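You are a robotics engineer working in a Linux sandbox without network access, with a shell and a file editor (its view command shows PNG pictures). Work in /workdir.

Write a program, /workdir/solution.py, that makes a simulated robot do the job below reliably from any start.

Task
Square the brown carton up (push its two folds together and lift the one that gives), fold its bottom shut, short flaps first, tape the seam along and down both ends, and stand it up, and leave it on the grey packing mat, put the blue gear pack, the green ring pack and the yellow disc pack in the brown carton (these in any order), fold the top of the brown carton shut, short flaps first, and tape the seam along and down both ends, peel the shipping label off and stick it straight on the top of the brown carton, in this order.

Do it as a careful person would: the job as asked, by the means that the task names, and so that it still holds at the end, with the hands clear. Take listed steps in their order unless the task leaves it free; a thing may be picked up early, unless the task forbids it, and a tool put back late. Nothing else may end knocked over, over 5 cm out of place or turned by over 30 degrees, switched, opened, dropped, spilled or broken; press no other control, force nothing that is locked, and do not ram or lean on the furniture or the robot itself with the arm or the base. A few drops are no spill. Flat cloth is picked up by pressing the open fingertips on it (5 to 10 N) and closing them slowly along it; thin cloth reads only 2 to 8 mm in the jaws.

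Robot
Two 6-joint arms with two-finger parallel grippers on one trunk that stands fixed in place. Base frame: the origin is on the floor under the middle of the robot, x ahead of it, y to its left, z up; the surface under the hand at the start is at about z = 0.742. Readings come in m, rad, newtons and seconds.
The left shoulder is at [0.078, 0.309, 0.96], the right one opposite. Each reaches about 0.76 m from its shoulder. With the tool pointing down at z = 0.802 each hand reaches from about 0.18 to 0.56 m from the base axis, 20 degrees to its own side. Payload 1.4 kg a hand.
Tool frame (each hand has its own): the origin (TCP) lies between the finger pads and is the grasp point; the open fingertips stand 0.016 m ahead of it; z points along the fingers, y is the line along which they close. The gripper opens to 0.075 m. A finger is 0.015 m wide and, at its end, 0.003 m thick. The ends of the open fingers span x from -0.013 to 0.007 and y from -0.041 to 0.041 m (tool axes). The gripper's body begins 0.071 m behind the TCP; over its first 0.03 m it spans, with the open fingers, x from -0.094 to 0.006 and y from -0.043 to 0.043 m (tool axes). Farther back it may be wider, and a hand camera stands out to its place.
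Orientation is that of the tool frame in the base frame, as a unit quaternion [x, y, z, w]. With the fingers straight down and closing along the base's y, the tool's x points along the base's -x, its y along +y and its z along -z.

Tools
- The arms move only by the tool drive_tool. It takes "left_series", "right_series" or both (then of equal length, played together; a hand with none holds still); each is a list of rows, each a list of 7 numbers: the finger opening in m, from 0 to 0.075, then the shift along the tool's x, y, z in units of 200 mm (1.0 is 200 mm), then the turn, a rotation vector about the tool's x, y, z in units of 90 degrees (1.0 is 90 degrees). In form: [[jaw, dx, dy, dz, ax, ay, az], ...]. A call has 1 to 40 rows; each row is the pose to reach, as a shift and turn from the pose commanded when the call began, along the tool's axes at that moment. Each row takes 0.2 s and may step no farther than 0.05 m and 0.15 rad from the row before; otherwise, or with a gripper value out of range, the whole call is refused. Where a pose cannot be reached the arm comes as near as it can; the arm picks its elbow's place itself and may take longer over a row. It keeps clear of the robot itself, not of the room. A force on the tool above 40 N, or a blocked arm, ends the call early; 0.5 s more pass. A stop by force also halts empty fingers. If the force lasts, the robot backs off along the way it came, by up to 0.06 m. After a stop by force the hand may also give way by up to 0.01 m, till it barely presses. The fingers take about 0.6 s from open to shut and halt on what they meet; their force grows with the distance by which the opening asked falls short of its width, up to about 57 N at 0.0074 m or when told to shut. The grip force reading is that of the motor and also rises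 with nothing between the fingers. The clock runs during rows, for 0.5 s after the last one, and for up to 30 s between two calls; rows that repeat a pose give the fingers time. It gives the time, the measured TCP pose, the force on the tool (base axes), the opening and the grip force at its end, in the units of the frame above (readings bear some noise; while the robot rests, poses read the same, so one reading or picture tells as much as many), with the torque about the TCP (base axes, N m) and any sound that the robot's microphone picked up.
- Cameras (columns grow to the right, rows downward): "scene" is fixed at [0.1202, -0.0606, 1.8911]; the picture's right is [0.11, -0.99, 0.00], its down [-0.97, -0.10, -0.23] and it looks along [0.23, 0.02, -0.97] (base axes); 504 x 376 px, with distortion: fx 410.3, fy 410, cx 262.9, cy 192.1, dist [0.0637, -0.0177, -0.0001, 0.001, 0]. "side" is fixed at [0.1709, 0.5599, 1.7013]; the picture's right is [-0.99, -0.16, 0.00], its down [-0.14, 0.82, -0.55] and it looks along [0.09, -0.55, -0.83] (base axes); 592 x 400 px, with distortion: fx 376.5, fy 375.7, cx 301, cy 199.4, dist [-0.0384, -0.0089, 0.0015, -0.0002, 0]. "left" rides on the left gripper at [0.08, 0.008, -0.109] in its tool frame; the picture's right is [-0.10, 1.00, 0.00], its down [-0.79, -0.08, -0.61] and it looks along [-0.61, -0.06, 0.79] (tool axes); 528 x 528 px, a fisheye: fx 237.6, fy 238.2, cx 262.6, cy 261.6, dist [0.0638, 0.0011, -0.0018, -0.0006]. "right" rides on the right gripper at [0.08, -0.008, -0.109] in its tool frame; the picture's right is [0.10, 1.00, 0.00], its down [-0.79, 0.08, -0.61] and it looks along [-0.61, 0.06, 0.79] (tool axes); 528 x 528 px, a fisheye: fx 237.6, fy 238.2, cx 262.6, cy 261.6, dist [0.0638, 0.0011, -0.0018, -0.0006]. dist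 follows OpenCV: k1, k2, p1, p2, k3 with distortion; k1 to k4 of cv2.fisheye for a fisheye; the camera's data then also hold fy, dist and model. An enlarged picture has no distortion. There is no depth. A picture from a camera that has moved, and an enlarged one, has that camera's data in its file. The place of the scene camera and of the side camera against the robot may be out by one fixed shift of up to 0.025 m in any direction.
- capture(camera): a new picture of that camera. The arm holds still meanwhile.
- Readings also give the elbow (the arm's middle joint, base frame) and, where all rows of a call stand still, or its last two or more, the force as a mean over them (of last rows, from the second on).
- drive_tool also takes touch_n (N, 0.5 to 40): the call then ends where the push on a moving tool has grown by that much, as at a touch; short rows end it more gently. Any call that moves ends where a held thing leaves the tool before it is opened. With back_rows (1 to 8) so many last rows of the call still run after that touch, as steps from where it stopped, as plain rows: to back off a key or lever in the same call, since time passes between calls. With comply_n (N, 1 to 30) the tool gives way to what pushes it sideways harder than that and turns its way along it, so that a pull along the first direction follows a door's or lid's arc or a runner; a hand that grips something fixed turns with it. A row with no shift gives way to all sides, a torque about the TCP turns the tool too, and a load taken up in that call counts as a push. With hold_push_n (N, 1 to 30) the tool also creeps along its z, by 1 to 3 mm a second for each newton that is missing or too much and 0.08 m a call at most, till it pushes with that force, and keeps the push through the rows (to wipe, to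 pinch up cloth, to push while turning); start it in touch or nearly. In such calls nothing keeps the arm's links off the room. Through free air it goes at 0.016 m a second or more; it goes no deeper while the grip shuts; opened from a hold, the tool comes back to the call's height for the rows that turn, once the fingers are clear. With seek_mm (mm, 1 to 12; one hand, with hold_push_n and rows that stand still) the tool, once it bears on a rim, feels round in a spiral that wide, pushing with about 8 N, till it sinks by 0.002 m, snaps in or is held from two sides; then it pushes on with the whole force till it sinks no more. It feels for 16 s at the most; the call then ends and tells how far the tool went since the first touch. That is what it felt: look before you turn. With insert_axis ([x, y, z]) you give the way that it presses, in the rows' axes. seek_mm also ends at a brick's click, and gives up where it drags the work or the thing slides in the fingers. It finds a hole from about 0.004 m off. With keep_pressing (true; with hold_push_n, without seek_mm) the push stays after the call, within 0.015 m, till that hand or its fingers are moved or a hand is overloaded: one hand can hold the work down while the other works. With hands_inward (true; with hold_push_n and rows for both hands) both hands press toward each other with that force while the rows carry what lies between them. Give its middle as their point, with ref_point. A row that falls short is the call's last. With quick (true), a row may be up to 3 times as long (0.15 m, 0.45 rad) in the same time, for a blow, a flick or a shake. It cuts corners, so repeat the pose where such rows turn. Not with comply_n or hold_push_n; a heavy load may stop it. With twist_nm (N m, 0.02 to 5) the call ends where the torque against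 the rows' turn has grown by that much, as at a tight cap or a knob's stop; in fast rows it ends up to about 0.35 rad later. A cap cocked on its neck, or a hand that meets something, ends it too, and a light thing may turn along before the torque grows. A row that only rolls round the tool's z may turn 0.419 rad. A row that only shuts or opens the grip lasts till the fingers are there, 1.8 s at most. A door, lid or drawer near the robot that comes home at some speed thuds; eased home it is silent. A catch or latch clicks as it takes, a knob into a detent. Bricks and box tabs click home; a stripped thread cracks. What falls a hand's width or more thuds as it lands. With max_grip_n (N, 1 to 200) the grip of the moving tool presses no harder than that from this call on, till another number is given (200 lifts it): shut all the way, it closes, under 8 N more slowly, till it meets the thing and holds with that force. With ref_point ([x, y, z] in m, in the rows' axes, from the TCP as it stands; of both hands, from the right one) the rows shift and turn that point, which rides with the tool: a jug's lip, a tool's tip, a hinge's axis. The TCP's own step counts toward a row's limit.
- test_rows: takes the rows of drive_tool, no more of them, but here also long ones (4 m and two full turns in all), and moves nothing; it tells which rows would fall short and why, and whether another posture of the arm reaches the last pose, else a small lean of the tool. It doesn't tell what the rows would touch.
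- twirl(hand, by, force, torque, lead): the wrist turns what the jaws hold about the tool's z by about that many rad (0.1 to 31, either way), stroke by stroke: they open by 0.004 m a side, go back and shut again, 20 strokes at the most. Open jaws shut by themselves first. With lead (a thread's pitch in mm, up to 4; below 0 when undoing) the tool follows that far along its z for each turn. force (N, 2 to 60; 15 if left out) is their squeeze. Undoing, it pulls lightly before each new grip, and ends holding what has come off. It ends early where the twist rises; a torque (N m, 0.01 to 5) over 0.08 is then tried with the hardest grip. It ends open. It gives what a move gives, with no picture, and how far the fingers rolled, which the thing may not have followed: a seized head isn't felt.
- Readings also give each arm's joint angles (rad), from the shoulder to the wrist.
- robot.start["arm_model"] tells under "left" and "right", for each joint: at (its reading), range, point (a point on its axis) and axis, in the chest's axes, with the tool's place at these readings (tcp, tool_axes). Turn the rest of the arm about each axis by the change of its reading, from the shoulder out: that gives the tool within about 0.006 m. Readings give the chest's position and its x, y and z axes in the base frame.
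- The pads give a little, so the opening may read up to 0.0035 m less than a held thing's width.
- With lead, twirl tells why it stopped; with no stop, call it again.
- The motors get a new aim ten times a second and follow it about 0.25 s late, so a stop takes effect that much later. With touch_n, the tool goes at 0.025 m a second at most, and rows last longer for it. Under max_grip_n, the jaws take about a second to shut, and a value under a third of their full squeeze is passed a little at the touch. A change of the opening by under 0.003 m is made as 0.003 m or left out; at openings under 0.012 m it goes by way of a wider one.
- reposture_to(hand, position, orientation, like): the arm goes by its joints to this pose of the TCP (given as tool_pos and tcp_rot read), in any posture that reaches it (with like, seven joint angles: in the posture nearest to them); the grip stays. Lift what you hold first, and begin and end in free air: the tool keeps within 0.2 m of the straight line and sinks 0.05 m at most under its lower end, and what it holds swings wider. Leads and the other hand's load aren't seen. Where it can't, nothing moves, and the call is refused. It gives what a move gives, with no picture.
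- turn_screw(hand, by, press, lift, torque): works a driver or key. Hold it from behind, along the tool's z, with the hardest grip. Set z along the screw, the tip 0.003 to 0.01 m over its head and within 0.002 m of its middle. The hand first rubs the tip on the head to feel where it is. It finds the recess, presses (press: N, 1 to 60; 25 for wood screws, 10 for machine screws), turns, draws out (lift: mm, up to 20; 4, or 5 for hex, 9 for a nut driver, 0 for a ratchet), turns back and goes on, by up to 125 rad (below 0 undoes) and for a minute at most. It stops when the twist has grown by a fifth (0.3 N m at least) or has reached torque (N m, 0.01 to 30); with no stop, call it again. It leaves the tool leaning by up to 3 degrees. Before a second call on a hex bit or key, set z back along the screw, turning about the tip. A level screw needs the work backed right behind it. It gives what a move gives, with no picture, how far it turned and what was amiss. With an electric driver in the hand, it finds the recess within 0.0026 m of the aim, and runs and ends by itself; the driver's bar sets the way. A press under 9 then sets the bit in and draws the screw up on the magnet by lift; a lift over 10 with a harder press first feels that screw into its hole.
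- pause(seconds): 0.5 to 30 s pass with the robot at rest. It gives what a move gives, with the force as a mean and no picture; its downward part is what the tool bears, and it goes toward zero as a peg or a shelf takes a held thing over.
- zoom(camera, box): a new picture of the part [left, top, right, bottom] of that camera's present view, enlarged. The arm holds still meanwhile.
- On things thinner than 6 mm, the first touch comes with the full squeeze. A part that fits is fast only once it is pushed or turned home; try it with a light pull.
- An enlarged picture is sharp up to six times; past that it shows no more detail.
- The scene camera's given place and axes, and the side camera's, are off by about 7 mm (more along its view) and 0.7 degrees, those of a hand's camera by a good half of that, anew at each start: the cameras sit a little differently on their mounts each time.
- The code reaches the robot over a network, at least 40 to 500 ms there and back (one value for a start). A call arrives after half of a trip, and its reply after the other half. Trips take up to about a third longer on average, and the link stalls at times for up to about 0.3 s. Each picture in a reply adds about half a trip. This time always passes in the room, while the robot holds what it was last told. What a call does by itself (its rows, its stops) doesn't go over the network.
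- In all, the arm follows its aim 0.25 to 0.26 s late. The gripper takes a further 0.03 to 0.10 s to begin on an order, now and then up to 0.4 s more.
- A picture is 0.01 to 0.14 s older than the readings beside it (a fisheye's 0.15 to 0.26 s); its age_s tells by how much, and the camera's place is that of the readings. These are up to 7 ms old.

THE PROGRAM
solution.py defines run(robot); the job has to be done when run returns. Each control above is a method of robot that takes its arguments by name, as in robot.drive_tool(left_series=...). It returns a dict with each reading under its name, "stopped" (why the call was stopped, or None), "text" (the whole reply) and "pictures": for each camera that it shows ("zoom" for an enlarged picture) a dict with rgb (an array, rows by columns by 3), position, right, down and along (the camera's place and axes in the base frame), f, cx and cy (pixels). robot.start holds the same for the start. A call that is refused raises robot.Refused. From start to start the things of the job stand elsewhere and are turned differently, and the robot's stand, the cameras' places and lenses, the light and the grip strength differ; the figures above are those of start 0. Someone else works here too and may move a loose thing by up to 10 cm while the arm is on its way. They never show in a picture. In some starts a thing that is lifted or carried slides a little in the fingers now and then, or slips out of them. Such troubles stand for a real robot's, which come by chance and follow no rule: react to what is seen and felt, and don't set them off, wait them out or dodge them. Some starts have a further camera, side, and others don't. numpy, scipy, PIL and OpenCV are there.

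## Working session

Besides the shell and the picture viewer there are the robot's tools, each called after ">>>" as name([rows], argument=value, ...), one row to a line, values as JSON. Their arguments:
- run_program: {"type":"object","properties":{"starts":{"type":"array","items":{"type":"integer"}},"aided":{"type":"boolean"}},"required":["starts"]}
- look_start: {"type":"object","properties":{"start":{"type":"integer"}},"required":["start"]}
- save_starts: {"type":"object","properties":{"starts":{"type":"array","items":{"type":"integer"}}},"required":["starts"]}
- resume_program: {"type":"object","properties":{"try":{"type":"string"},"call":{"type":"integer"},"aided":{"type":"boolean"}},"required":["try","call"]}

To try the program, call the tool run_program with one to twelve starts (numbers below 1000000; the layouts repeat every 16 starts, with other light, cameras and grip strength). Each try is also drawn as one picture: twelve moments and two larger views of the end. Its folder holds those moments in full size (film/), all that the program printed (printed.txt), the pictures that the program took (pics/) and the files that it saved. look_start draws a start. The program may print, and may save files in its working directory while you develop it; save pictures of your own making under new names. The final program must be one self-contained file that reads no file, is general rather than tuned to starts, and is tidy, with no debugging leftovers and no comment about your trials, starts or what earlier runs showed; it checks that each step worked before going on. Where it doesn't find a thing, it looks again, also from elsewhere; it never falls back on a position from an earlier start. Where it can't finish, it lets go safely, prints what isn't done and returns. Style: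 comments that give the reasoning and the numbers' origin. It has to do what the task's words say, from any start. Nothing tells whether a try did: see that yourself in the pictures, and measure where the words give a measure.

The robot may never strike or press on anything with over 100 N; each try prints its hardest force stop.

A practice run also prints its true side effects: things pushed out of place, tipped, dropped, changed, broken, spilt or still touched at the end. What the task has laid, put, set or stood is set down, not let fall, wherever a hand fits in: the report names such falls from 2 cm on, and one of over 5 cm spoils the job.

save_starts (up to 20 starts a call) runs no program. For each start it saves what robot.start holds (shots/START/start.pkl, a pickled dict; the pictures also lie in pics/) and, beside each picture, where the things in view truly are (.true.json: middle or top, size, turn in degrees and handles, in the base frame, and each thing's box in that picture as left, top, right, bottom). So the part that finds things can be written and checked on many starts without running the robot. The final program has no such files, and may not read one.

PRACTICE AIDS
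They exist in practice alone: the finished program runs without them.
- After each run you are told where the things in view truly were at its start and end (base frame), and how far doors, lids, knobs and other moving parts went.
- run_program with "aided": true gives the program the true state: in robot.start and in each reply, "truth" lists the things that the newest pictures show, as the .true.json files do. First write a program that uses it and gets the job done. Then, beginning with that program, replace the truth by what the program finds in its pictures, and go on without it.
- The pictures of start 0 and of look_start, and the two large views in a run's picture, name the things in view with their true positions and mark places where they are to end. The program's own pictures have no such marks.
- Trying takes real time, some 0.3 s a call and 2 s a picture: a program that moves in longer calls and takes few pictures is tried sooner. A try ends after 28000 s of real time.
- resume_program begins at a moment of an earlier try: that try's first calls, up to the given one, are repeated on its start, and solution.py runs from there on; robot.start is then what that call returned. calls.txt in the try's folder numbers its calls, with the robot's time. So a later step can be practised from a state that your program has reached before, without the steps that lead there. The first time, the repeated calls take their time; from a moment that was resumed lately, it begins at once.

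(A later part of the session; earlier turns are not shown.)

```bash
cd /workdir; cat prog/p7_tape.py; cat prog/pz_dev.py
```

```text
# ---------------------------------------------------------------------------------------------------------
# The tape gun. It is drawn from right to left, with the right hand pointing forward and its camera on the side
# of the roll. The wrist can't take the gun that way as it lies at first, so it is turned on the table before.
# ---------------------------------------------------------------------------------------------------------
HANDLE_WIDTH, HANDLE_OPENING, ROLLER_RADIUS = 0.022, 0.06, 0.012
WORKING_GRIP = holding(vec(-0.045, HANDLE[1], -0.018), attitude(0, 10, 180))        # in the gun's frame


def carrying_grip(tilt):
    return holding(vec(-0.06, HANDLE[1], -0.018), attitude(0, tilt))


def can_take_gun(rig, gun):
    grip = gun.pose @ WORKING_GRIP
    return rig.freedom(rig.right, np.array([grip, hovering(grip)]), HANDLE_OPENING, but=["gun"], beside=FAR_AWAY).min() > 0.4


def move_gun(rig, gun, home, to_home):
    """Carries the gun home, or to a place near its home at which the working grip can be taken."""
    arm = rig.right

    def make(x, y, yaw, tilt):
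        goals = flat_pose(home[0, 3] + x, home[1, 3] + y, heading(home[:3, 0]) + yaw, gun.rest_z)
        grips = carrying_grip(tilt)
        way = np.stack([gun.pose @ grips, goals @ grips, goals @ (grips if to_home else WORKING_GRIP)], 1)
        # The gun itself has to lie clear of the rest, with its roll on the table and off the mat.
        rolls = carry(inverse(rig.mat), carry(goals, ROLL))
        gap = np.min([box_gaps(carry_spheres(goals, gun.spheres), box).min(1) for box in rig.obstacles(["gun", "table"])], 0)
        good = to_home | (gap > 0.03) & (rolls[:, 0] > -0.15) & (rolls[:, 1] < -MAT_HALF[1] - 0.06)
        return only(good, np.concatenate([way, hovering(way)], 1)), goals

    ranges = [(-0.15, -0.02, 0.02), (-0.04, 0, 0.06), (15, 40, 80)]
    ranges = [(-0.012, 0, 0.012), (-0.012, 0, 0.012), (-8, 0, 8)] if to_home else ranges
    way, goal = rig.plan(arm, "move the gun", make, ranges + [(0, 20, 45)], dict.fromkeys(range(6), {}),
                         gap=HANDLE_OPENING, but=["gun"], beside=FAR_AWAY)
    pick_up(rig, arm, gun, way[0], HANDLE_OPENING, HANDLE_WIDTH)
    rig.move({arm: hovering(goal, 0.035) @ inverse(arm.load)}, step=0.015)
    set_down(rig, arm, goal, HANDLE_OPENING)


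class Taping:
    """The plan to lay one strip: up the right wall, along the seam and down the left wall. Places are those of the
    roller's axis, along the carton and up from its top. The gun's pitch is 0 with its handle level and ahead of
    the roller; the normals are the angles of the taped surface, from 0 at the right wall to 180 at the left one."""
    TAIL = 0.056

    def __init__(self, rig, carton, light):
        self.rig, self.carton, self.arm, self.light = rig, carton, rig.right, light
        self.top = carton.pose @ pose(Z * (LONG_CREASE + THICK / 2))
        self.lead = np.zeros(3)     # by how much the aim leads the roller
        wall, on = LENGTH / 2 + THICK + ROLLER_RADIUS, ROLLER_RADIUS
        # Stretches of rows: along, up, the shares of the three pitches (first wall, top, last wall), normal, push.
        # The tape takes from 4 N on. The soft arm would shoot off a corner with that, so these are passed lightly.
        self.stretches = {
            "near": [(wall + 0.02, -self.TAIL, 1, 0, 0, 0, 0)],
            "wall": [(wall, up, 1, 0, 0, 0, 5.5) for up in (-self.TAIL, -0.04, -0.022, -0.009)],
            "corner": [(wall, -0.007, 1, 0, 0, 0, 0.5), (wall - 0.003, on, 0.9, 0.1, 0, 45, 0),
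                       (0.102, on + 0.002, 0.8, 0.2, 0, 90, 0)],
            "first": [(a, on, 1 - u, u, 0, 90, 7.5) for a, u in ((0.1, 0.2), (0.085, 0.4), (0.065, 0.65), (0.045, 0.85))],
            "seam": [(a, on, 0, 1, 0, 90, 7) for a in np.linspace(0.02, -0.08, 5)] + [(-0.1, on, 0, 1, 0, 90, 5.5)],
            "off": [(-0.106, on, 0, 1, 0, 90, 0.5), (-wall - 0.016, on, 0, 0.8, 0.2, 90, 0),
                    (-wall - 0.016, 0, 0, 0.3, 0.7, 135, 0), (-wall - 0.012, -0.011, 0, 0, 1, 180, 0)],
            "far": [(-wall, up, 0, 0, 1, 180, 5) for up in np.linspace(-0.011, -self.TAIL, 4)],
            "lift": [(-wall, -self.TAIL, 0, 0, 1, 180, 0), (-wall - 0.006, -self.TAIL - 0.006, 0, 0, 1, 180, 0)],
            # The roll keeps the blade from reaching the tape here. Drawn out by 0.095 m, the tape parts at the tail.
            "part": [(-wall - out, up - self.TAIL, 0, u, 1 - u, 180, 0) for out, up, u in (
                (0.04, 0, 0.2), (0.07, 0.015, 0.6), (0.09, 0.035, 1), (0.1, 0.06, 1), (0.1, 0.09, 1))]}
        # The flatter the gun stands at the last wall, the better; steeper, it leaves the left arm more room.
        options = list(itertools.product((0.3, 0.05), (-4, 2, 6, 10, 14), [True])) + [(0.05, -4, False)] * (not light)
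        self.keys, self.pitches, self.hold, self.far_hold = first_of(self.plan, options)

    def tools(self, rows, pitches):
        rows = np.array(rows, float)
        R = turn(Y, pitches @ rows[:, 2:5].T) @ turn(X, 90)
        return self.top @ holding(np.c_[rows[:, 0], 0 * rows[:, 0], rows[:, 1]], R, ROLLER) @ inverse(self.arm.load)

    def plan(self, option):
        """The gun's way, and the left hand's two holds beside it."""
        (enough, far, held), rig, shut = option, self.rig, self.carton.posed(front=90, back=90).boxes()
        rows = [self.stretches[name][-1] for name in ("near", "corner", "first", "seam", "off", "far", "part")]
        raised = FLAP * cosd(min(self.carton.angle("front"), self.carton.angle("back")))

        def make_draw(*pitches):
            return self.tools(rows, np.transpose(pitches)), np.transpose(pitches)

        def make_hold(along, azimuth, tilt):
            # The open fingers press a long flap each, near the left end.
            R = attitude(azimuth, tilt)
            way = self.top @ holding(np.outer(along, X), R, leading(R, -Z) * (1, 0, 1))
            return np.stack([hovering(way, raised + 0.02), way], 1), leading(R, -Z) * (1, 0, 1)

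        def make_far_hold(along, across, azimuth, tilt, roll):
            # The hand reaches over the right one and presses on the top, so that the carton stands the roller.
            R = attitude(azimuth, tilt, roll)
            way = self.top @ holding(np.c_[along, across, 0 * along], R, leading(R, -Z))
            return np.stack([hovering(way, 0.03), way], 1), leading(R, -Z)

        keys, pitches = rig.plan(self.arm, "draw the tape", make_draw, [(88, 100, 108), (50, 62, 75), far + vec(-4, 0, 3)],
                                 dict.fromkeys(range(7), {}), enough, but=["carton"], beside=FAR_AWAY, touched=shut)
        beside = self.arm.spheres(self.arm.joints(keys)[0])
        # The robot keeps the links apart by their commands, and that of the pressing left arm lies lower.
        beside[4:, HAND_SPHERES:ARM_SPHERES, 2] += 0.02 if self.light else 0.012
        far_hold = held and rig.plan(
            rig.left, "hold the carton", make_far_hold, [(-0.1, -0.04), (-0.066, 0.066), (-40, 50), (30, 75), (-70, 70)],
            {0: {}, 1: {}}, enough, gap=0, but=["carton"], beside=np.vstack(beside[4:6]), touched=shut[:4])
        hold = rig.plan(rig.left, "hold the flaps", make_hold, [(-0.09, -0.06, -0.04), (-20, 0, 35), (20, 35, 56)],
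                        {0: {"gap": OPEN}, 1: {"gap": 0.022, "beside": np.vstack(beside[:3])}}, enough,
                        but=["carton"], beside=beside[0], touched=shut)
        return keys, pitches, hold, far_hold

    def reach(self, row, tolerance=None, harder=0):
        """Draws the roller to a row, if need be again till it is within the tolerance. The arm is so soft that its
        push on the surface can be set outright, while along that the lag has to be worked off."""
        rig, arm, T = self.rig, self.arm, self.tools([row], self.pitches)[0]
        rig.heard, arm.point = [], carry(arm.load, ROLLER)
        normal = axes(self.top) @ turn(Y, -row[5]) @ X
        along = np.eye(3) - np.outer(normal, normal) * (row[6] > 0)
        for _ in range(4 if tolerance else 1):
            rig.move({arm: shifted(T, along @ self.lead)}, {arm: -(row[6] + harder) * normal}, step=0.008, least=2, rest=1)
            miss = along @ (carry(T, arm.point) - arm.where())
            self.lead = np.clip(along @ self.lead + 0.6 * miss, -0.03, 0.03)
            taped(rig, self, '%.1f' % (row[6] + harder), T)  #dev
            if norm(miss) < (tolerance or 0):
                break
        if norm(miss) > 0.045 and not rig.hears("snap"):
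            raise Mishap("the gun is caught")

    def roll(self, name, tolerance=0.012):
        """Goes through a stretch. Tape that takes is heard coming off the roll; where it isn't, the roller goes
        over that piece again, harder. Tells whether it took all along."""
        rows, taken = self.stretches[name], True
        for k, row in enumerate(rows):
            for harder in (0, 1.2, 2.4):
                if harder:
                    self.reach(rows[k - 1], 0.008, harder)
                self.reach(row, tolerance * (row is rows[-1]), harder)
                if k == 0 or row[6] < 4 or self.rig.hears("rip"):
                    break
                note('   no rip', name, k)  #dev
            else:
                taken = False
        return taken

    def begin(self):
        rig, carton, (left, right), (hold, point) = self.rig, self.carton, self.rig.arms, self.hold
        left.point = point
        rig.travel(right, self.keys[0])
        rig.travel(left, hold[0], OPEN)
        check_carton(rig, left, carton)
        rig.move({left: hovering(hold[1], 0.01)}, {left: left.bearable(-10 * Z)}, step=0.008)
        left.jaw = 0.022
        rig.move({left: hold[1]}, {left: left.bearable(-15 * Z)}, least=4, rest=2)
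        carton.form = carton.posed(front=90, back=90).form
        watch(rig, left)  #dev
        see_held(rig, right)
        self.roll("near", 0.004)
        if not self.roll("wall"):
            raise Mishap("the tape doesn't take")
        self.roll("corner", 0.004)
        self.roll("first")
        rig.move({left: [hold[1], hovering(hold[1], 0.015), hovering(hold[1], 0.02) @ pose(-0.03 * Z)]},
                 {left: np.zeros((3, 3))}, least=2)
        rig.park(left)

    def finish(self):
        rig, left = self.rig, self.rig.left
        self.roll("seam", 0.007)
        self.roll("off", 0.005)
        see_held(rig, self.arm)
        if self.far_hold:
            hold, left.point = self.far_hold
            rig.travel(left, hold[0], 0)
            rig.move({left: hold[1]}, step=0.01)
            rig.move({left: hold[1]}, {left: left.bearable(-(11 if self.light else 5) * Z)}, least=3, rest=1)
        self.roll("far", 0.008)

    def part(self):
        rig, left = self.rig, self.rig.left
        self.roll("lift")
        if self.far_hold:
            rig.move({left: self.far_hold[0][::-1]}, {left: np.zeros((2, 3))}, least=2)
            rig.park(left)
        for row in self.stretches["part"]:
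            self.reach(row)
            if rig.hears("snap"):
                break


# ---- development only
import sys, pickle, glob, os, time as _time
np.set_printoptions(precision=4, suppress=True, linewidth=200)
LEVEL = 1; SPY = [None]; STOP = [99]
import builtins
def to_file():
    """everything printed goes to log.txt; troubles are also printed"""
    def p(*a, **k):
        with open('log.txt', 'a') as h: builtins.print(*a, file=h)
        if str(a[0]).startswith(('Trouble', 'Not done', 'The job', 'END')): builtins.print(SPY[0].n, str(a[0])[:150].replace('Trouble with the step ', ''), *a[1:])
    globals()['print'] = p
def note(*a, level=1):
    if level <= LEVEL: print(*a)
class Spy:
    """wraps the robot: keeps truth, prints odd lines"""
    def __init__(s, robot, n=0):
        s.r = robot; s.fake = 0; s.truth = {}; s.start = robot.start; s.Refused = robot.Refused; s.n = n; s.last = robot.start; s.note(robot.start); s.t0 = _time.time(); SPY[0] = s
    def note(s, r):
        for t in r.get('truth') or []: s.truth[t['name']] = t
        if 'time' in r: s.last = r
    def __getattr__(s, k):
        f = getattr(s.r, k)
        def g(**kw):
            s.n += 1; r = f(**kw); s.note(r)
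            extra = [l[:150] for l in r['text'].split('\n') if l and not l.startswith(('time', 'left_', 'right_', 'chest', 'left joints', 'right joints', 'stops so far', 'heard: rip'))]
            if extra and k == 'drive_tool': print('   >>', s.n, extra)
            return r
        return g
def pack_view(v): return dict(lens=v.lens, frame=v.frame, white=v.white, shown=np.packbits(v.shown), fit=v.fit)
def unpack_view(d):
    v = View(d['lens'], d['frame']); v.white = d['white']; v.shown = np.unpackbits(d['shown'])[:v.shown.size].reshape(v.shown.shape); v.fit = d['fit']; return v
def fmt(v, k=1e3, n=0): return '[' + ' '.join('%.*f' % (n, x * k) for x in np.ravel(v)) + ']'
class _P(pickle.Pickler):
    def persistent_id(s, o):
        if isinstance(o, Spy): return ('spy',)
        if isinstance(o, type) and globals().get(o.__name__) is o and o.__name__ in ('Rig', 'Arm', 'Thing', 'Carton', 'Job', 'View'): return ('cls', o.__name__)
class _U(pickle.Unpickler):
    def persistent_load(s, p): return SPY[0] if p[0] == 'spy' else globals()[p[1]]
def dump(o, f):
    with open(f, 'wb') as h: _P(h).dump(o)
def undump(f):
    with open(f, 'rb') as h: return _U(h).load()
def mark(job, name):
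    s = SPY[0]; note('== %s at call %d, t %.0f, real %.0f' % (name, s.n, s.last['time'], _time.time() - s.t0)); sys.stdout.flush()
    if not getattr(s, 'fake', 0): dump((job, s.truth), 'state_%d.pkl' % s.n)
def resume(robot, f):
    s = Spy(robot, int(f.split('_')[-1][:-4])); job, t = undump('/workdir/runs/' + f); s.truth = {**t, **s.truth}; upgrade(job); return job
def to_model(rig): return rig.mat @ pose(-vec(*SPY[0].truth['grey packing mat']['top']))
def angles():
    T = SPY[0].truth; return ' '.join(''.join(w[0] for w in k.split()[2:]) + '=%.0f' % t['now'] for k, t in sorted(T.items(), key=lambda kt: kt[0].split()[::-1]) if k.startswith('brown carton') and 'now' in t)
def peek(rig, what, cam='scene'):
    if LEVEL < 2 or getattr(SPY[0], 'fake', 0): return
    rig.read(rig.robot.capture(camera=cam)); t = SPY[0].truth.get('brown carton')
    if t: print('   peek', what, t['centre'], t['yaw'], t['tilt'], angles())
def report(rig, thing, views, before):
    s = SPY[0]
    if getattr(s, 'fake', 0): return
    dump(dict(views=[pack_view(v) for v in views], thing=thing, before=before, truth=s.truth, mat=rig.mat), 'look_%d.pkl' % s.n)
    note('  saw', s.n, thing.name, '%.2f' % thing.share, fmt(place(thing.pose)), 'yaw %.1f' % heading(thing.pose[:3, 0]), fmt(thing.form, 1), 'moved', fmt(place(thing.pose) - place(before[0])), fmt(np.degrees(twist_between(before[0], thing.pose)[3:]), 1, 1))
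    t = s.truth.get('brown carton')
    if t and thing.name == 'carton':
        F = thing.pose @ thing.layout(thing.form); p = carry(to_model(rig), vec(*t['centre'])); d = place(F[[0, 2]]) - p; k = norm(d).argmin()
        note('      err', fmt(d[k], n=1), '%.1f' % wrap(thing.yaw - heading(rig.mat[:3, 0]) - t['yaw'], 180), angles())
def true_pose(rig, name, k='centre'):
    t = SPY[0].truth[name]; return to_model(rig) @ pose(vec(*t[k]), turn(Z, t['yaw']))
def watch(rig, *arms, level=2):
    """pictures that don't teach the model, and how each arm stands against its aim"""
    if LEVEL < level or SPY[0].fake: return
    for a in arms: rig.read(rig.robot.capture(camera=a.name))
    print('   watch', SPY[0].n, *(a.name[0] + fmt(a.where() - carry(a.aim, a.point)) + fmt(a.force, 1) for a in arms), angles())
FREE = []
def explain(rig, arm, what, way, free, values, checks, scene):
    FREE.append((free, arm.name[0] + '.' + what))
    if not (LEVEL >= 3 or LEVEL >= 1 and free < 0.3): return
    o = []
    for T, (k, special) in zip(way, checks.items()):
        s = {**scene, **special}; f = rig.freedom(arm, T[None], **s)[0]; q, room = arm.joints(T); sp = arm.spheres(q, s.get('gap')); but = s.get('but', ())
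        if f > free + .1 or f > .9: continue
        d = {n: box_gaps(sp, b) for n, b in rig.boxes.items() if n not in but and n != 'table'}
        d.update({t.name.split()[0] + str(j): box_gaps(sp, b) for t in rig.things if t.name not in but for j, b in enumerate(t.boxes())})
        behind = (carry(T, TIP) - sp[:, :3]) @ T[:3, 2]; behind[HAND_SPHERES:] = 1
        d.update({'T%d' % j: np.where(behind < s.get('tip', .02), 1, box_gaps(sp, b)) for j, b in enumerate([*s.get('touched', ()), rig.boxes['table']])})
        am = np.clip(.2 * behind, .005, .02); n = min(d, key=lambda n: (d[n] / am).min()); i = (d[n] / am).argmin()
        other = s.get('beside'); ap = sphere_gap(sp, rig.other(arm).body() if other is None else other)
        m = np.r_[q - arm.error[:6] - JOINT_LOW, JOINT_HIGH - q + arm.error[:6]]; j = 'reach' if m.min() > room + 1e-6 else 'j%d%s' % (m.argmin() % 6 + 1, '-+'[m.argmin() // 6])
        o.append('%d:%s' % (k, j if abs(room / .2 - f) < 1e-6 else 'arm%.0f#%d' % (ap * 1e3, np.argmin([sphere_gap(x[None], rig.other(arm).body() if other is None else other) for x in sp])) if abs((ap - .01) / .03 - f) < 1e-6 else '%s#%d=%.0f' % (n, i, d[n][i] * 1e3)))
    print('   plan %s %s %.2f' % (arm.name[0], what, free), '[' + ' '.join('%.0f' % (v * 1e3 if abs(v) < .3 else v) for v in values) + ']', *o)
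def zoom(rig, arm, p, size):
    if SPY[0].fake: return
    v = take_view(rig, arm); px = v.project(p); d = norm(p - place(v.frame)); h = min(max(v.lens['f'] * size / d / 2, 30), 200); px = np.clip(px, h, 527 - h)
    rig.robot.zoom(camera=arm.name, box=[int(px[0] - h), int(px[1] - h), int(px[0] + h), int(px[1] + h)]); return v
TRACE = [0]
def brief(rig):
    t = SPY[0].truth.get('brown carton'); return '%s %.0f t%.0f ' % (fmt(t['centre']), t['yaw'], t['tilt']) + ' '.join(a for a in angles().split() if a[1] in TRACE[1:] or a[1] == 'w' and a[0] == 'r')
def traced(rig, arms, k):
    if not TRACE[0] or SPY[0].fake: return
    if k % TRACE[0] == 0: rig.read(rig.robot.capture(camera='scene'))
    print('    t', SPY[0].n, k, *(a.name[0] + fmt(-a.lag()) + 'F' + fmt(a.push, 1) for a in arms), brief(rig) if k % TRACE[0] == 0 else '')

def upgrade(rig):
    """states saved by earlier versions"""
    rig = getattr(rig, 'rig', rig)
    for a in rig.arms:
        if not hasattr(a, 'idle'): a.idle = False
        if not hasattr(a, 'held'): a.held, a.load = None, np.eye(4)
        if not hasattr(a, 'source'): a.source = None
    for t in rig.things:
        n = new_gun() if t.name == 'gun' else new_pack(t.name.split()[0]) if 'pack' in t.name else new_feeder() if t.name == 'feeder' else Carton()
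        for k in ('mass', 'spheres'): setattr(t, k, getattr(n, k))
def taped(rig, t, name, T):
    if not TRACE[0] or SPY[0].fake: return
    a = t.arm; TRACE.append(0); k = TRACE.count(0)
    if k % TRACE[0] == 0: rig.read(rig.robot.capture(camera='scene'))
    print('   ', SPY[0].n, name, fmt(carry(inverse(t.top), carry(T, a.point))[::2]), fmt((a.where() - carry(T, a.point)) @ axes(t.top)), fmt(t.lead @ axes(t.top)), 'rip' * any('rip' in l for l in rig.heard), brief(rig) if k % TRACE[0] == 0 else '')
def swung(rig, n=1):
    if not TRACE[0] or SPY[0].fake: return
    for k in range(n):
        r = rig.read(rig.robot.capture(camera='scene')); t = SPY[0].truth['brown carton']; print('   swing %.1f' % r['time'], fmt(t['centre']), t['yaw'], t['tilt'], *(a.name[0] + fmt(-a.lag()) for a in rig.arms))
def pick(robot, table):
    """resumes from the state whose time is nearest: {time: (file, function)}"""
    f, g = table[min(table, key=lambda t: abs(t - robot.start['time']))]; job = resume(robot, f); g(job, job.rig); print('cpu %.0f real %.0f' % (_time.process_time(), _time.time() - SPY[0].t0))
def shot(rig, cam='scene'):
    if not SPY[0].fake: rig.read(rig.robot.capture(camera=cam))
    return brief(rig)
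def lags(rig): return ' '.join(a.name[0] + fmt(-a.lag()) + 'F' + fmt(a.force, 1) for a in rig.arms)
def spy_moves(rig, cam='scene', only_push=False):
    """prints every move"""
    old = Rig.move
    def move(self, ways, pushes=None, *a, **k):
        old(self, ways, pushes, *a, **k)
        if not only_push or any(norm(a.push) > 0 for a in self.arms): print('    m', SPY[0].n, *(a.name[0] + fmt(a.where()) + fmt(-a.lag()) + 'F' + fmt(a.push, 1) for a in ways), shot(self, cam) if cam else '')
    Rig.move = move
def checked(rig, carton, here, views, merit):
    if SPY[0].fake: return
    dump(dict(views=[pack_view(v) for v in views], thing=carton, before=(carton.pose, carton.form), truth=SPY[0].truth, mat=rig.mat), 'check_%d.pkl' % SPY[0].n)
    note('    check', SPY[0].n, '%.2f %.2f' % (here.share, merit), fmt(place(here.pose) - place(carton.pose)))
SPOIL = [0]
def pinned(rig, carton, wall, angle):
    if SPY[0].fake: return
    views = [take_view(rig, a) for a in rig.arms[:1 + (angle > 0)]]
    dump(dict(views=[pack_view(v) for v in views], thing=carton, wall=wall, angle=angle, truth=SPY[0].truth, mat=rig.mat), 'pin_%d.pkl' % SPY[0].n)
    print('    pin', SPY[0].n, '%.0f' % angle, fmt(carry(inverse(wall), rig.left.where()), n=1), lags(rig), brief(rig))
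    if angle > 0 and SPOIL[0]:
        SPOIL[0] = 0; T = rig.right.aim; rig.move({rig.right: shifted(T, -.06 * Z + .01 * wall[:3, 0])}, {rig.right: 0 * Z}, step=.008); rig.shift(rig.right, .04 * wall[:3, 0]); raise Mishap('spoilt')
```

```bash
cd /workdir; cat prog/p2_drive.py; sed -n 1,140p prog/p5_carton.py
```

```text
# ---------------------------------------------------------------------------------------------------------
# Driving the arms
# ---------------------------------------------------------------------------------------------------------
FAR_AWAY = np.array([[9.0, 0, 0, 0]])       # stands for the other arm where that will have made room
SOFTNESS = 110                              # N/m; a little less than the least stiffness measured at the tool


def only(good, ways):
    """Puts the ways that aren't good out of reach, so that no plan takes them."""
    return shifted(ways, ~good[:, None, None] * Z * 9)


class Rig:
    """Both arms and the room round them."""

    def __init__(self, robot):
        self.robot = robot
        self.left, self.right = self.arms = Arm("left"), Arm("right")
        self.heard, self.mat, self.rng = [], None, np.random.default_rng(0)
        self.things = []                        # those that rest on the table and have been found
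        # The robot's own crossbar and mast, measured in pictures; the rest is added as it is seen.
        self.boxes = {"crossbar": (pose((0.025, 0, 0.828)), vec(0.14, 0.43, 0.034)),
                      "mast": (pose((-0.06, 0, 1.2)), vec(0.045, 0.045, 0.4)),
                      "table": (pose((0.7, 0, MAT_Z - 0.1)), vec(0.6, 1.2, 0.1))}
        self.read(robot.start)
        self.lose_step(self.arms)

    def other(self, arm):
        return self.right if arm is self.left else self.left

    def read(self, reply):
        for arm in self.arms:
            if arm.name + "_tool_pos" in reply:
                arm.reading = pose(reply[arm.name + "_tool_pos"],
                                   Rotation.from_quat(reply[arm.name + "_tcp_rot"]).as_matrix())
                arm.q = solve(arm.name, arm.reading)[0]     # finer than the rounded joint readings
                arm.gap, arm.force = reply[arm.name + "_finger_gap"], vec(*reply[arm.name + "_ft_force"])
        self.heard += [line for line in reply.get("text", "").splitlines() if line.startswith("heard")]
        return reply

    def hears(self, sound):
        return any(sound in line for line in self.heard)

    def lose_step(self, arms):
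        """After a stop the robot commands about the pose where the hand stands."""
        for arm in arms:
            arm.push, arm.lean, arm.in_step = np.zeros(3), np.zeros(6), False
            arm.command, arm.aim = arm.reading, arm.pose

    def regain_step(self, arm):
        """Rows are relative to the last command; naming a pose outright makes that known exactly again."""
        T = arm.reading
        try:
            self.read(self.robot.reposture_to(hand=arm.name, position=place(T).tolist(),
                                              orientation=Rotation.from_matrix(axes(T)).as_quat().tolist()))
        except self.robot.Refused:
            return
        arm.command, arm.aim, arm.in_step = T, arm.pose, True

    def move(self, ways, pushes=None, step=0.03, rest=0, least=1, **options):
        """Leads each arm of `ways` through its true poses, with equally many for both. `pushes` are the forces
        that the tools exert there (or, given once, at the end). A row covers `step` at most, each stretch has
        `least` rows or more, and `rest` more rows stand still at the end."""
        ways = {arm: list(np.reshape(way, (-1, 4, 4))) for arm, way in ways.items()}
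        count = max(map(len, ways.values()))
        forces, commands = {}, {arm: [] for arm in ways}
        for arm in ways:
            push = np.asarray((pushes or {}).get(arm, arm.push), float)
            forces[arm] = push if push.ndim == 2 else np.linspace(arm.push, push, count + 1)[1:]
        for i in range(count):
            twists = [twist_between(arm.aim, way[i]) for arm, way in ways.items()]
            rows = max(least, *(math.ceil(max(norm(t[:3]) / step, norm(t[3:]) / 0.12) - 1e-6) for t in twists))
            for arm, way in ways.items():
                before = arm.joints(arm.aim)[0]
                for share in np.arange(1, rows + 1) / rows:
                    q = arm.joints(blend(arm.aim, way[i], share))[0]
                    commands[arm].append(arm.command_for(q, arm.push + (forces[arm][i] - arm.push) * share, before))
                    before = q
                arm.aim, arm.push = way[i], forces[arm][i]
        self.send(commands, rest, options)

    def send(self, commands, rest, options):
        """Cuts the commands into rows that the robot takes (0.05 m, 0.15 rad, 40 a call) and plays them."""
        rows = {arm: [arm.command] for arm in commands}
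        for poses in zip(*commands.values()):
            twists = [twist_between(rows[arm][-1], T) for arm, T in zip(commands, poses)]
            count = max(1, *(math.ceil(max(norm(t[:3]) / 0.048, norm(t[3:]) / 0.145)) for t in twists))
            for arm, twist in zip(commands, twists):
                rows[arm] += [nudged(rows[arm][-1], twist * k / count) for k in range(1, count + 1)]
        rows = {arm: poses[1:] + poses[-1:] * rest for arm, poses in rows.items()}
        for first in range(0, max(map(len, rows.values())), 40):
            series = {}
            for arm, poses in rows.items():
                steps = inverse(arm.command) @ np.array(poses[first:first + 40])
                series[arm.name + "_series"] = np.c_[np.full(len(steps), arm.jaw), place(steps) / 0.2,
                                                     to_rotvec(axes(steps)) / (math.pi / 2)].tolist()
                arm.command = poses[first:first + 40][-1]
            try:
                reply = self.read(self.robot.drive_tool(**series, **options))
            except self.robot.Refused as refusal:
                self.lose_step(rows)
                raise Mishap(f"a move was refused ({refusal})")
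            if reply["stopped"] or "out of reach" in reply["text"]:
                self.lose_step(rows if "out of reach" in reply["text"] else self.arms)
                raise Mishap(f"a move was cut short ({reply['stopped'] or 'out of reach'})")

    def follow(self, arm, way, pushes, tolerance):
        """Leads a pressing tool through a way, and yields the number of each pose that it has reached. The pushes
        are the least that it takes: where the tool falls behind, it pushes harder that way, and keeps that up till
        it has caught up. It ends early where even 16 N leave it far behind."""
        more = np.zeros(3)
        for k, (T, push) in enumerate(zip(way, pushes)):
            for _ in range(7):
                self.move({arm: T}, {arm: arm.bearable(push + more, 16)}, step=0.007, least=2)
                lag, ahead = arm.lag(), max(-arm.lag() @ unit(push), 0)
                more = (arm.push - push + lag * min(1.5 * SOFTNESS, 2.5 / norm(lag))) * (ahead < 1.5 * tolerance)
                more -= min(more @ unit(push), 0) * unit(push)
                behind = norm(lag + ahead * unit(push))
                if behind < tolerance:
                    break
            traced(self, [arm, self.other(arm)], k)  #dev
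            if behind > 3.5 * tolerance:
                return
            yield k

    def shift(self, arm, by, push=None, **options):
        self.move({arm: shifted(arm.aim, by)}, None if push is None else {arm: push}, **options)

    def set_jaw(self, arm, opening, **options):
        arm.jaw = opening
        self.move({arm: arm.aim}, rest=3, **options)

    def obstacles(self, but=()):
        """The boxes to keep clear of, without those of the things and fixtures named in `but`."""
        return ([box for name, box in self.boxes.items() if name not in but]
                + [box for thing in self.things if thing.name not in but for box in thing.boxes()])

    def freedom(self, arm, tools, gap=None, touched=(), but=(), beside=None, tip=0.02):
        """How well the arm can take each of a stack of tool poses: 1 is amply, under 0 not at all. Ample are
        0.2 rad from a joint's limit, 0.04 m from the other arm (which may be given as the spheres `beside`), and
        0.02 m from the room, less toward the fingertips. Their last `tip` and the load may touch the table
        and the boxes `touched`."""
        q, room = arm.joints(tools)
        free, able = room / 0.2, room > 0
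        spheres = arm.spheres(q[able], gap)
        behind = ((carry(tools[able], TIP)[:, None] - spheres[..., :3]) * tools[able][:, None, :3, 2]).sum(-1)
        behind[:, HAND_SPHERES:] = 1
        ample = np.clip(0.2 * behind, 0.005, 0.02)
        shares = [box_gaps(spheres, box) / ample for box in self.obstacles([*but, "table"])]
        behind[:, ARM_SPHERES:] = -1
        shares += [np.where(behind < tip, 1, box_gaps(spheres, box) / ample)
                   for box in [*touched, self.boxes["table"]]]
        apart = sphere_gap(spheres, self.other(arm).body() if beside is None else beside)
        free[able] = np.min([free[able], np.min(shares, (0, 2)), (apart - 0.01) / 0.03, own_gap(spheres) / 0.015], 0)
        return np.minimum(free, 1)

    def plan(self, arm, what, make, ranges, checks, enough=0.1, **scene):
        """Searches for a good way to do something. `make` turns columns of values from the `ranges` (least, best,
        most; without a best one, all are as good) into a stack of ways, each a few tool poses, and further stacks.
        `checks` names the poses to check, with those arguments of `freedom` in which they differ from `scene`.
        Gives the best way and what belongs to it, if its freedom is `enough`."""
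        low, best, high = np.transpose([r if len(r) == 3 else (r[0], np.mean(r), r[1]) for r in ranges])
        wished = np.array([len(r) == 3 for r in ranges])
        shares = self.rng.uniform(-1, 1, (600, len(best))) * np.linspace(0, 1, 600)[:, None] ** (0.4 * wished)

        def merit():
            return np.where(free > 0, np.sqrt(np.abs(free)), 2 * free) - (shares ** 2 * wished).sum(1) / 8

        for spread in (0.3, 0.25, 0.2, 0.15, 0.1, 0.1, 0.05):
            values = best + shares * np.where(shares < 0, best - low, high - best)
            made = make(*values.T)
            ways = made[0][:, list(checks)]
            q, room = arm.joints(ways)
            steps = twist_between(ways[:, :-1], ways[:, 1:])
            jumps = np.abs(np.diff(q, axis=1)).max(-1) - 6 * norm(steps[..., :3]) - 1.5 * norm(steps[..., 3:])
            free = np.minimum(np.minimum(room.min(1), 0.5 - jumps.max(1, initial=0)) / 0.2, 1)
            # Reach is quick to check and bounds the merit, so only promising ways are checked against the room.
            checked = np.zeros(len(ways), bool)
            while checked.sum() < 240 and not checked[np.argsort(-merit())[:8]].all():
                some = np.argsort(np.where(checked, np.inf, -merit()))[:40]
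                checked[some] = True
                for k, special in enumerate(checks.values()):
                    free[some] = np.minimum(free[some], self.freedom(arm, ways[some, k], **{**scene, **special}))
            top = np.argsort(np.where(checked, -merit(), np.inf))[:8]
            if free[top[0]] > (0.9 if spread > 0.2 else 0.5) and merit()[top[0]] > 0.75 - (0.3 - spread) * 4:
                break
            more = shares[self.rng.choice(top, 200)] + self.rng.normal(0, spread, (200, len(best)))
            shares = np.vstack([shares[top], np.clip(more, -1, 1)])
        explain(self, arm, what, ways[top[0]], free[top[0]], values[top[0]], checks, scene)  #dev
        if free[top[0]] < enough:
            raise Mishap(f"the {arm.name} hand has no room to {what}")
        return [column[top[0]] for column in made]

    def park(self, arm, jaw=None):
        """Out to its own side, clear of the other arm's work."""
        s = MIRROR[arm.name]
        self.travel(arm, pose((0.27, -s * 0.47, 1.03), attitude(-s * 30, 15)), jaw)

    def travel(self, arm, goal, jaw=None, but=(), margin=0.02):
        """Takes the hand to a pose by a free way. `but` names what it need not keep clear of."""
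        if not arm.in_step:
            self.regain_step(arm)
        q, room = arm.joints(goal)
        if room < 0:
            raise Mishap(f"the {arm.name} hand can't reach a pose")
        arm.idle, other = False, self.other(arm)
        if other.idle and sphere_gap(arm.spheres(np.linspace(arm.joints(arm.aim)[0], q, 8)), other.body()).min() < 0.03:
            self.park(other)
        jaw = arm.jaw if jaw is None else jaw
        arm.jaw = max(arm.jaw, jaw)     # planned with the wider of the two openings
        path = plan_path(arm, q, self.obstacles(but), other.body(), margin)
        arm.jaw, way = jaw, []
        for a, b in zip(path, path[1:]):
            way += list(arm.tool(np.linspace(a, b, int(np.abs(b - a).max() / 0.1) + 2)[1:]))
        self.move({arm: way}, {arm: np.zeros(3)}, step=0.04, rest=1)

    def settle(self, arm, T, tolerance=0.001, **options):
        """Goes to a pose in free air and works off what the joints' friction leaves over."""
        self.move({arm: T}, rest=1, **options)
        for _ in range(3):
            miss = carry(T, arm.point) - arm.where()
            if np.abs(miss).max() < tolerance:
                break
            self.shift(arm, 0.7 * miss, rest=1)




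# ---------------------------------------------------------------------------------------------------------
# Handling the carton
# ---------------------------------------------------------------------------------------------------------
def see_carton(rig, carton, shift=0.008, yaw=4, shear=3, scan=(), others=()):
    views = see(rig, carton, rig.arms, shift, yaw, np.r_[shear, np.full(8, 2)], scan, others)
    if carton.standing and carton.pose[1, 0] > 0:       # the front is the long wall that faces the robot
        vars(carton).update(vars(carton.half_turned()))
    return views


def check_carton(rig, arm, carton):
    """A last look from where the hand waits, since someone may have moved the carton meanwhile. From so near, little
    of it may show, so it counts as moved only if it fits clearly better elsewhere."""
    views, here, there, loose = [take_view(rig, arm)], copy.copy(carton), copy.copy(carton), np.full(9, 2)
    here.fit(views, np.r_[on_table(0.002, 1), loose], reaches=(8, 5, 3))
    merit = here.merit(views)
    checked(rig, carton, here, views, merit)  #dev
    if merit < 0.45:
        there.fit(views, np.r_[on_table(0.05, 10), loose], (1000, 400, 400, 400), (12, 8, 5, 3))
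        note('      elsewhere %.2f' % there.merit(views), fmt(place(there.pose) - place(carton.pose)))  #dev
        if there.merit(views) > merit + 0.25 and norm(place(there.pose) - place(carton.pose)) > 0.015:
            raise Mishap("the carton is no longer where it was")


def pinch(rig, arm, way):
    """Closes on a flap at the second pose of the way, from where the hand waits at the first."""
    arm.point, opening = 0 * Z, arm.jaw
    rig.move({arm: way[1]}, step=0.012, rest=1)
    rig.set_jaw(arm, 0, max_grip_n=200)
    if not 0.0005 < arm.gap < 0.007:        # the card reads about 0.003
        rig.set_jaw(arm, opening)
        rig.move({arm: way[0]})
        raise Mishap("the flap wasn't caught")


def slide_flat(rig, carton, goal):
    """Takes the flat carton between two fingertips, by its folds or its flaps' edges, and slides it toward the
    goal, turning it by 40 degrees at most. Pressed on from above, it would stick to the mat."""
    by = np.clip(wrap(heading(goal[:3, 0]) - carton.yaw), -40, 40)
    flanks = np.array([(x, y, -1) for x in (0, -1) for y in (-0.47, 0.47)]).T      # the shut fingers' edges

    def grip(arm, feet, quarters, offset, choosy):
        rightward, forward = (turn(Z, -90 * quarters) @ v for v in (X, Y))
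        inward = -MIRROR[arm.name] * rightward
        spot = offset * forward - inward * (LONG_CREASE + FLAP if quarters % 2 else (LENGTH + WIDTH) / 2)
        low = spot[0] < -0.1        # the right part of the flat stands 5 mm off the mat
        spot[2] = 0 if low else 0.0055
        track = np.vstack([carry(feet[0], spot - 0.016 * inward + [0.035 * Z, 0 * Z]), carry(feet, spot)])
        normals, ahead = axes(feet) @ inward, track[-1] - track[2]

        def make(azimuth, tilt, roll):
            R = attitude(heading(track[4] - ARM_BASE[arm.name]) + azimuth, tilt, roll)
            points = leading(R, normals[2])
            rise = rise_of(R, points)
            # The tip has to meet the low edge with its very end, or with a flank that doesn't hang over it.
            good = ((normals[::4] @ R @ flanks / (R @ flanks)[:, 2:]).max((1, 2)) < 0.3) & (rise < 0.0045 - 0.0025 * low)
            # A finger that is pushed along point first digs in where it touches the mat.
            firm = gripping(R, normals[0]) & gripping(R, normals[-1]) & (R[..., 2] @ ahead < 0.15 * norm(ahead) + 0.003)
            return only(good & (firm | (not choosy)), holding(track + rise[:, None, None] * Z, R[:, None], points[:, None])), points

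        return *rig.plan(arm, "slide the carton", make, [(-140, 0, 140), (0, 25, 55), (-180, 180)],
                         dict.fromkeys((0, 1, 4, 6), {}), gap=0, but=["carton"], beside=FAR_AWAY), normals, 3 * normals - 1.5 * low * Z

    def plan(option):
        choosy, share, quarters, offset = option
        feet = blend(carton.foot, flat_pose(*place(goal)[:2], carton.yaw + by, MAT_Z), np.linspace(0, share, 5)[:, None])
        # No corner may swing into the leaflet's foot, 0.19 m behind the mat's middle and to the right of it.
        corners = carry(inverse(rig.mat) @ feet @ inverse(carton.foot), carton.corners())
        excess = np.where(corners[..., 1] < 0.05, corners[..., 0] - 0.18, 0).max(1)
        feet = shifted(feet, -np.outer(np.maximum(excess - max(excess[0], 0), 0), X))
        return {arm: grip(arm, feet, quarters, offset, choosy) for arm in rig.arms}, feet[-1]

    askew = (carton.yaw + by / 2 + 90) / 90
    sides = sorted((n for n in range(-4, 5) if abs(n - askew) < 0.7), key=lambda n: abs(n - askew))
    grips, end = first_of(plan, list(itertools.product((True, False), (1, 0.5), sides, (0, -0.045, 0.045, -0.09, 0.09))))
    for arm, (way, arm.point, _, _) in grips.items():
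        rig.travel(arm, way[0], 0)
        check_carton(rig, arm, carton)
        rig.settle(arm, way[1], step=0.012)
    rig.move({arm: shifted(way[2], 0.003 * normals[0]) for arm, (way, _, normals, _) in grips.items()},
             {arm: pushes[0] * Z for arm, (_, _, _, pushes) in grips.items()}, step=0.005)
    rig.move({arm: way[2:] for arm, (way, _, _, _) in grips.items()},
             {arm: pushes for arm, (_, _, _, pushes) in grips.items()}, step=0.01, least=3, rest=2)
    for _ in range(2):      # friction holds the soft arms back along the carton's edges
        along = np.cross(Z, grips[rig.left][2][-1])
        behind = {arm: along * (along @ (carry(way[-1], arm.point) - arm.where())) for arm, (way, _, _, _) in grips.items()}
        note('   lag', *(fmt(b) + fmt(-arm.lag()) + fmt(arm.force, 1) for arm, b in behind.items()))  #dev
        if max(map(norm, behind.values())) > 0.004:
            rig.move({arm: shifted(arm.aim, lag) for arm, lag in behind.items()}, step=0.005, rest=1)
    rig.move({arm: shifted(way[-1], np.array([0 * Z, -0.01 * normals[-1], 0.04 * Z - 0.01 * normals[-1]]))
              for arm, (way, _, normals, _) in grips.items()}, {arm: np.zeros((3, 3)) for arm in grips}, least=2)
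    carton.lay(*place(end)[:2], heading(end[:3, 0]), False)


def square_up(rig, carton):
    """The lower long flap stands 4 mm proud of the short flap above it. The left fingertip pins that ledge
    while the right hand pushes the right fold in and lifts it. The creases spring back by about 50 degrees,
    so the walls are led on to their stop at 135."""
    left, right = rig.arms
    shear = carton.form[0]
    wall = carton.foot @ pose(-X * WIDTH / 2 * cosd(shear))     # under the middle of the front wall
    ledge = -SHORT_CREASE - FLAP
    ledge -= SPOIL[0]  #dev
    swept = wall @ pose((-0.1, 0, 0.08)), vec(0.2, -ledge, 0.07)        # by the rising flaps

    def make_pin(along, azimuth, tilt, roll):
        # The tip slides in just over the lower flap, till it has pushed the edge of the upper one on by 3 mm.
        R = attitude(carton.yaw + azimuth, tilt, roll)
        points = leading(R, wall[:3, 1])
        spots = np.c_[along, 0 * along + ledge, 0.0045 + rise_of(R, points)]
        track = spots[:, None] + [(0, -0.018, 0.025), (0, -0.014, 0), (0, 0.003, 0)]
        return holding(carry(wall, track), R[:, None], points[:, None]), points

    pin, left.point = rig.plan(left, "pin the carton", make_pin,
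                               [(-0.03, 0.015, 0.022), (45, 65, 85), (35, 50, 56), (-105, -90, -75)],
                               {0: {}, 1: {}, 2: {"touched": [swept]}}, 0, gap=0, but=["carton"], beside=FAR_AWAY)

    # The lower one of the open right fingers slips under the fold and follows the right wall round its crease.
    angles = np.linspace(max(shear - 10, 0), 138, 15)
    radius = WIDTH - 0.012 - 0.0002 * np.minimum(angles, 90)
    arc = np.c_[LENGTH / 2 + radius * cosd(angles), 0 * angles, 0.003 + radius * sind(angles)]
    arc = np.vstack([arc[0] + (0.04, 0, 0.025), arc[0] + X * 0.035, arc])
    # Each of the four creases resists with some 0.2 N m more once it has yielded.
    pushes = np.interp(angles, (20, 90), (0, 5))[:, None] * np.c_[-sind(angles), 0 * angles, cosd(angles)]

    def make_lift(across, azimuth, tilt, side):
        side = np.where(side > 0, 1, -1)
        lower = np.outer(side, Y) * (OPEN / 2 + 0.0015) + TIP
        R = attitude(carton.yaw + azimuth, tilt, 90 * side)
        return holding(carry(wall, across[:, None, None] * Y + arc), R[:, None], lower[:, None]), lower

    lift, right.point = rig.plan(right, "lift the fold", make_lift,
                                 [(-0.04, -0.025, 0.04), (110, 135, 160), (35, 45, 55), (-1, 1)],
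                                 {0: {"but": ()}, 1: {}, 2: {}, 11: {}, 16: {}}, gap=OPEN, but=["carton"],
                                 beside=left.spheres(left.joints(pin[2])[0], 0))
    rig.travel(right, lift[0], OPEN)
    rig.travel(left, pin[0], 0)
    for arm in right, left:
```

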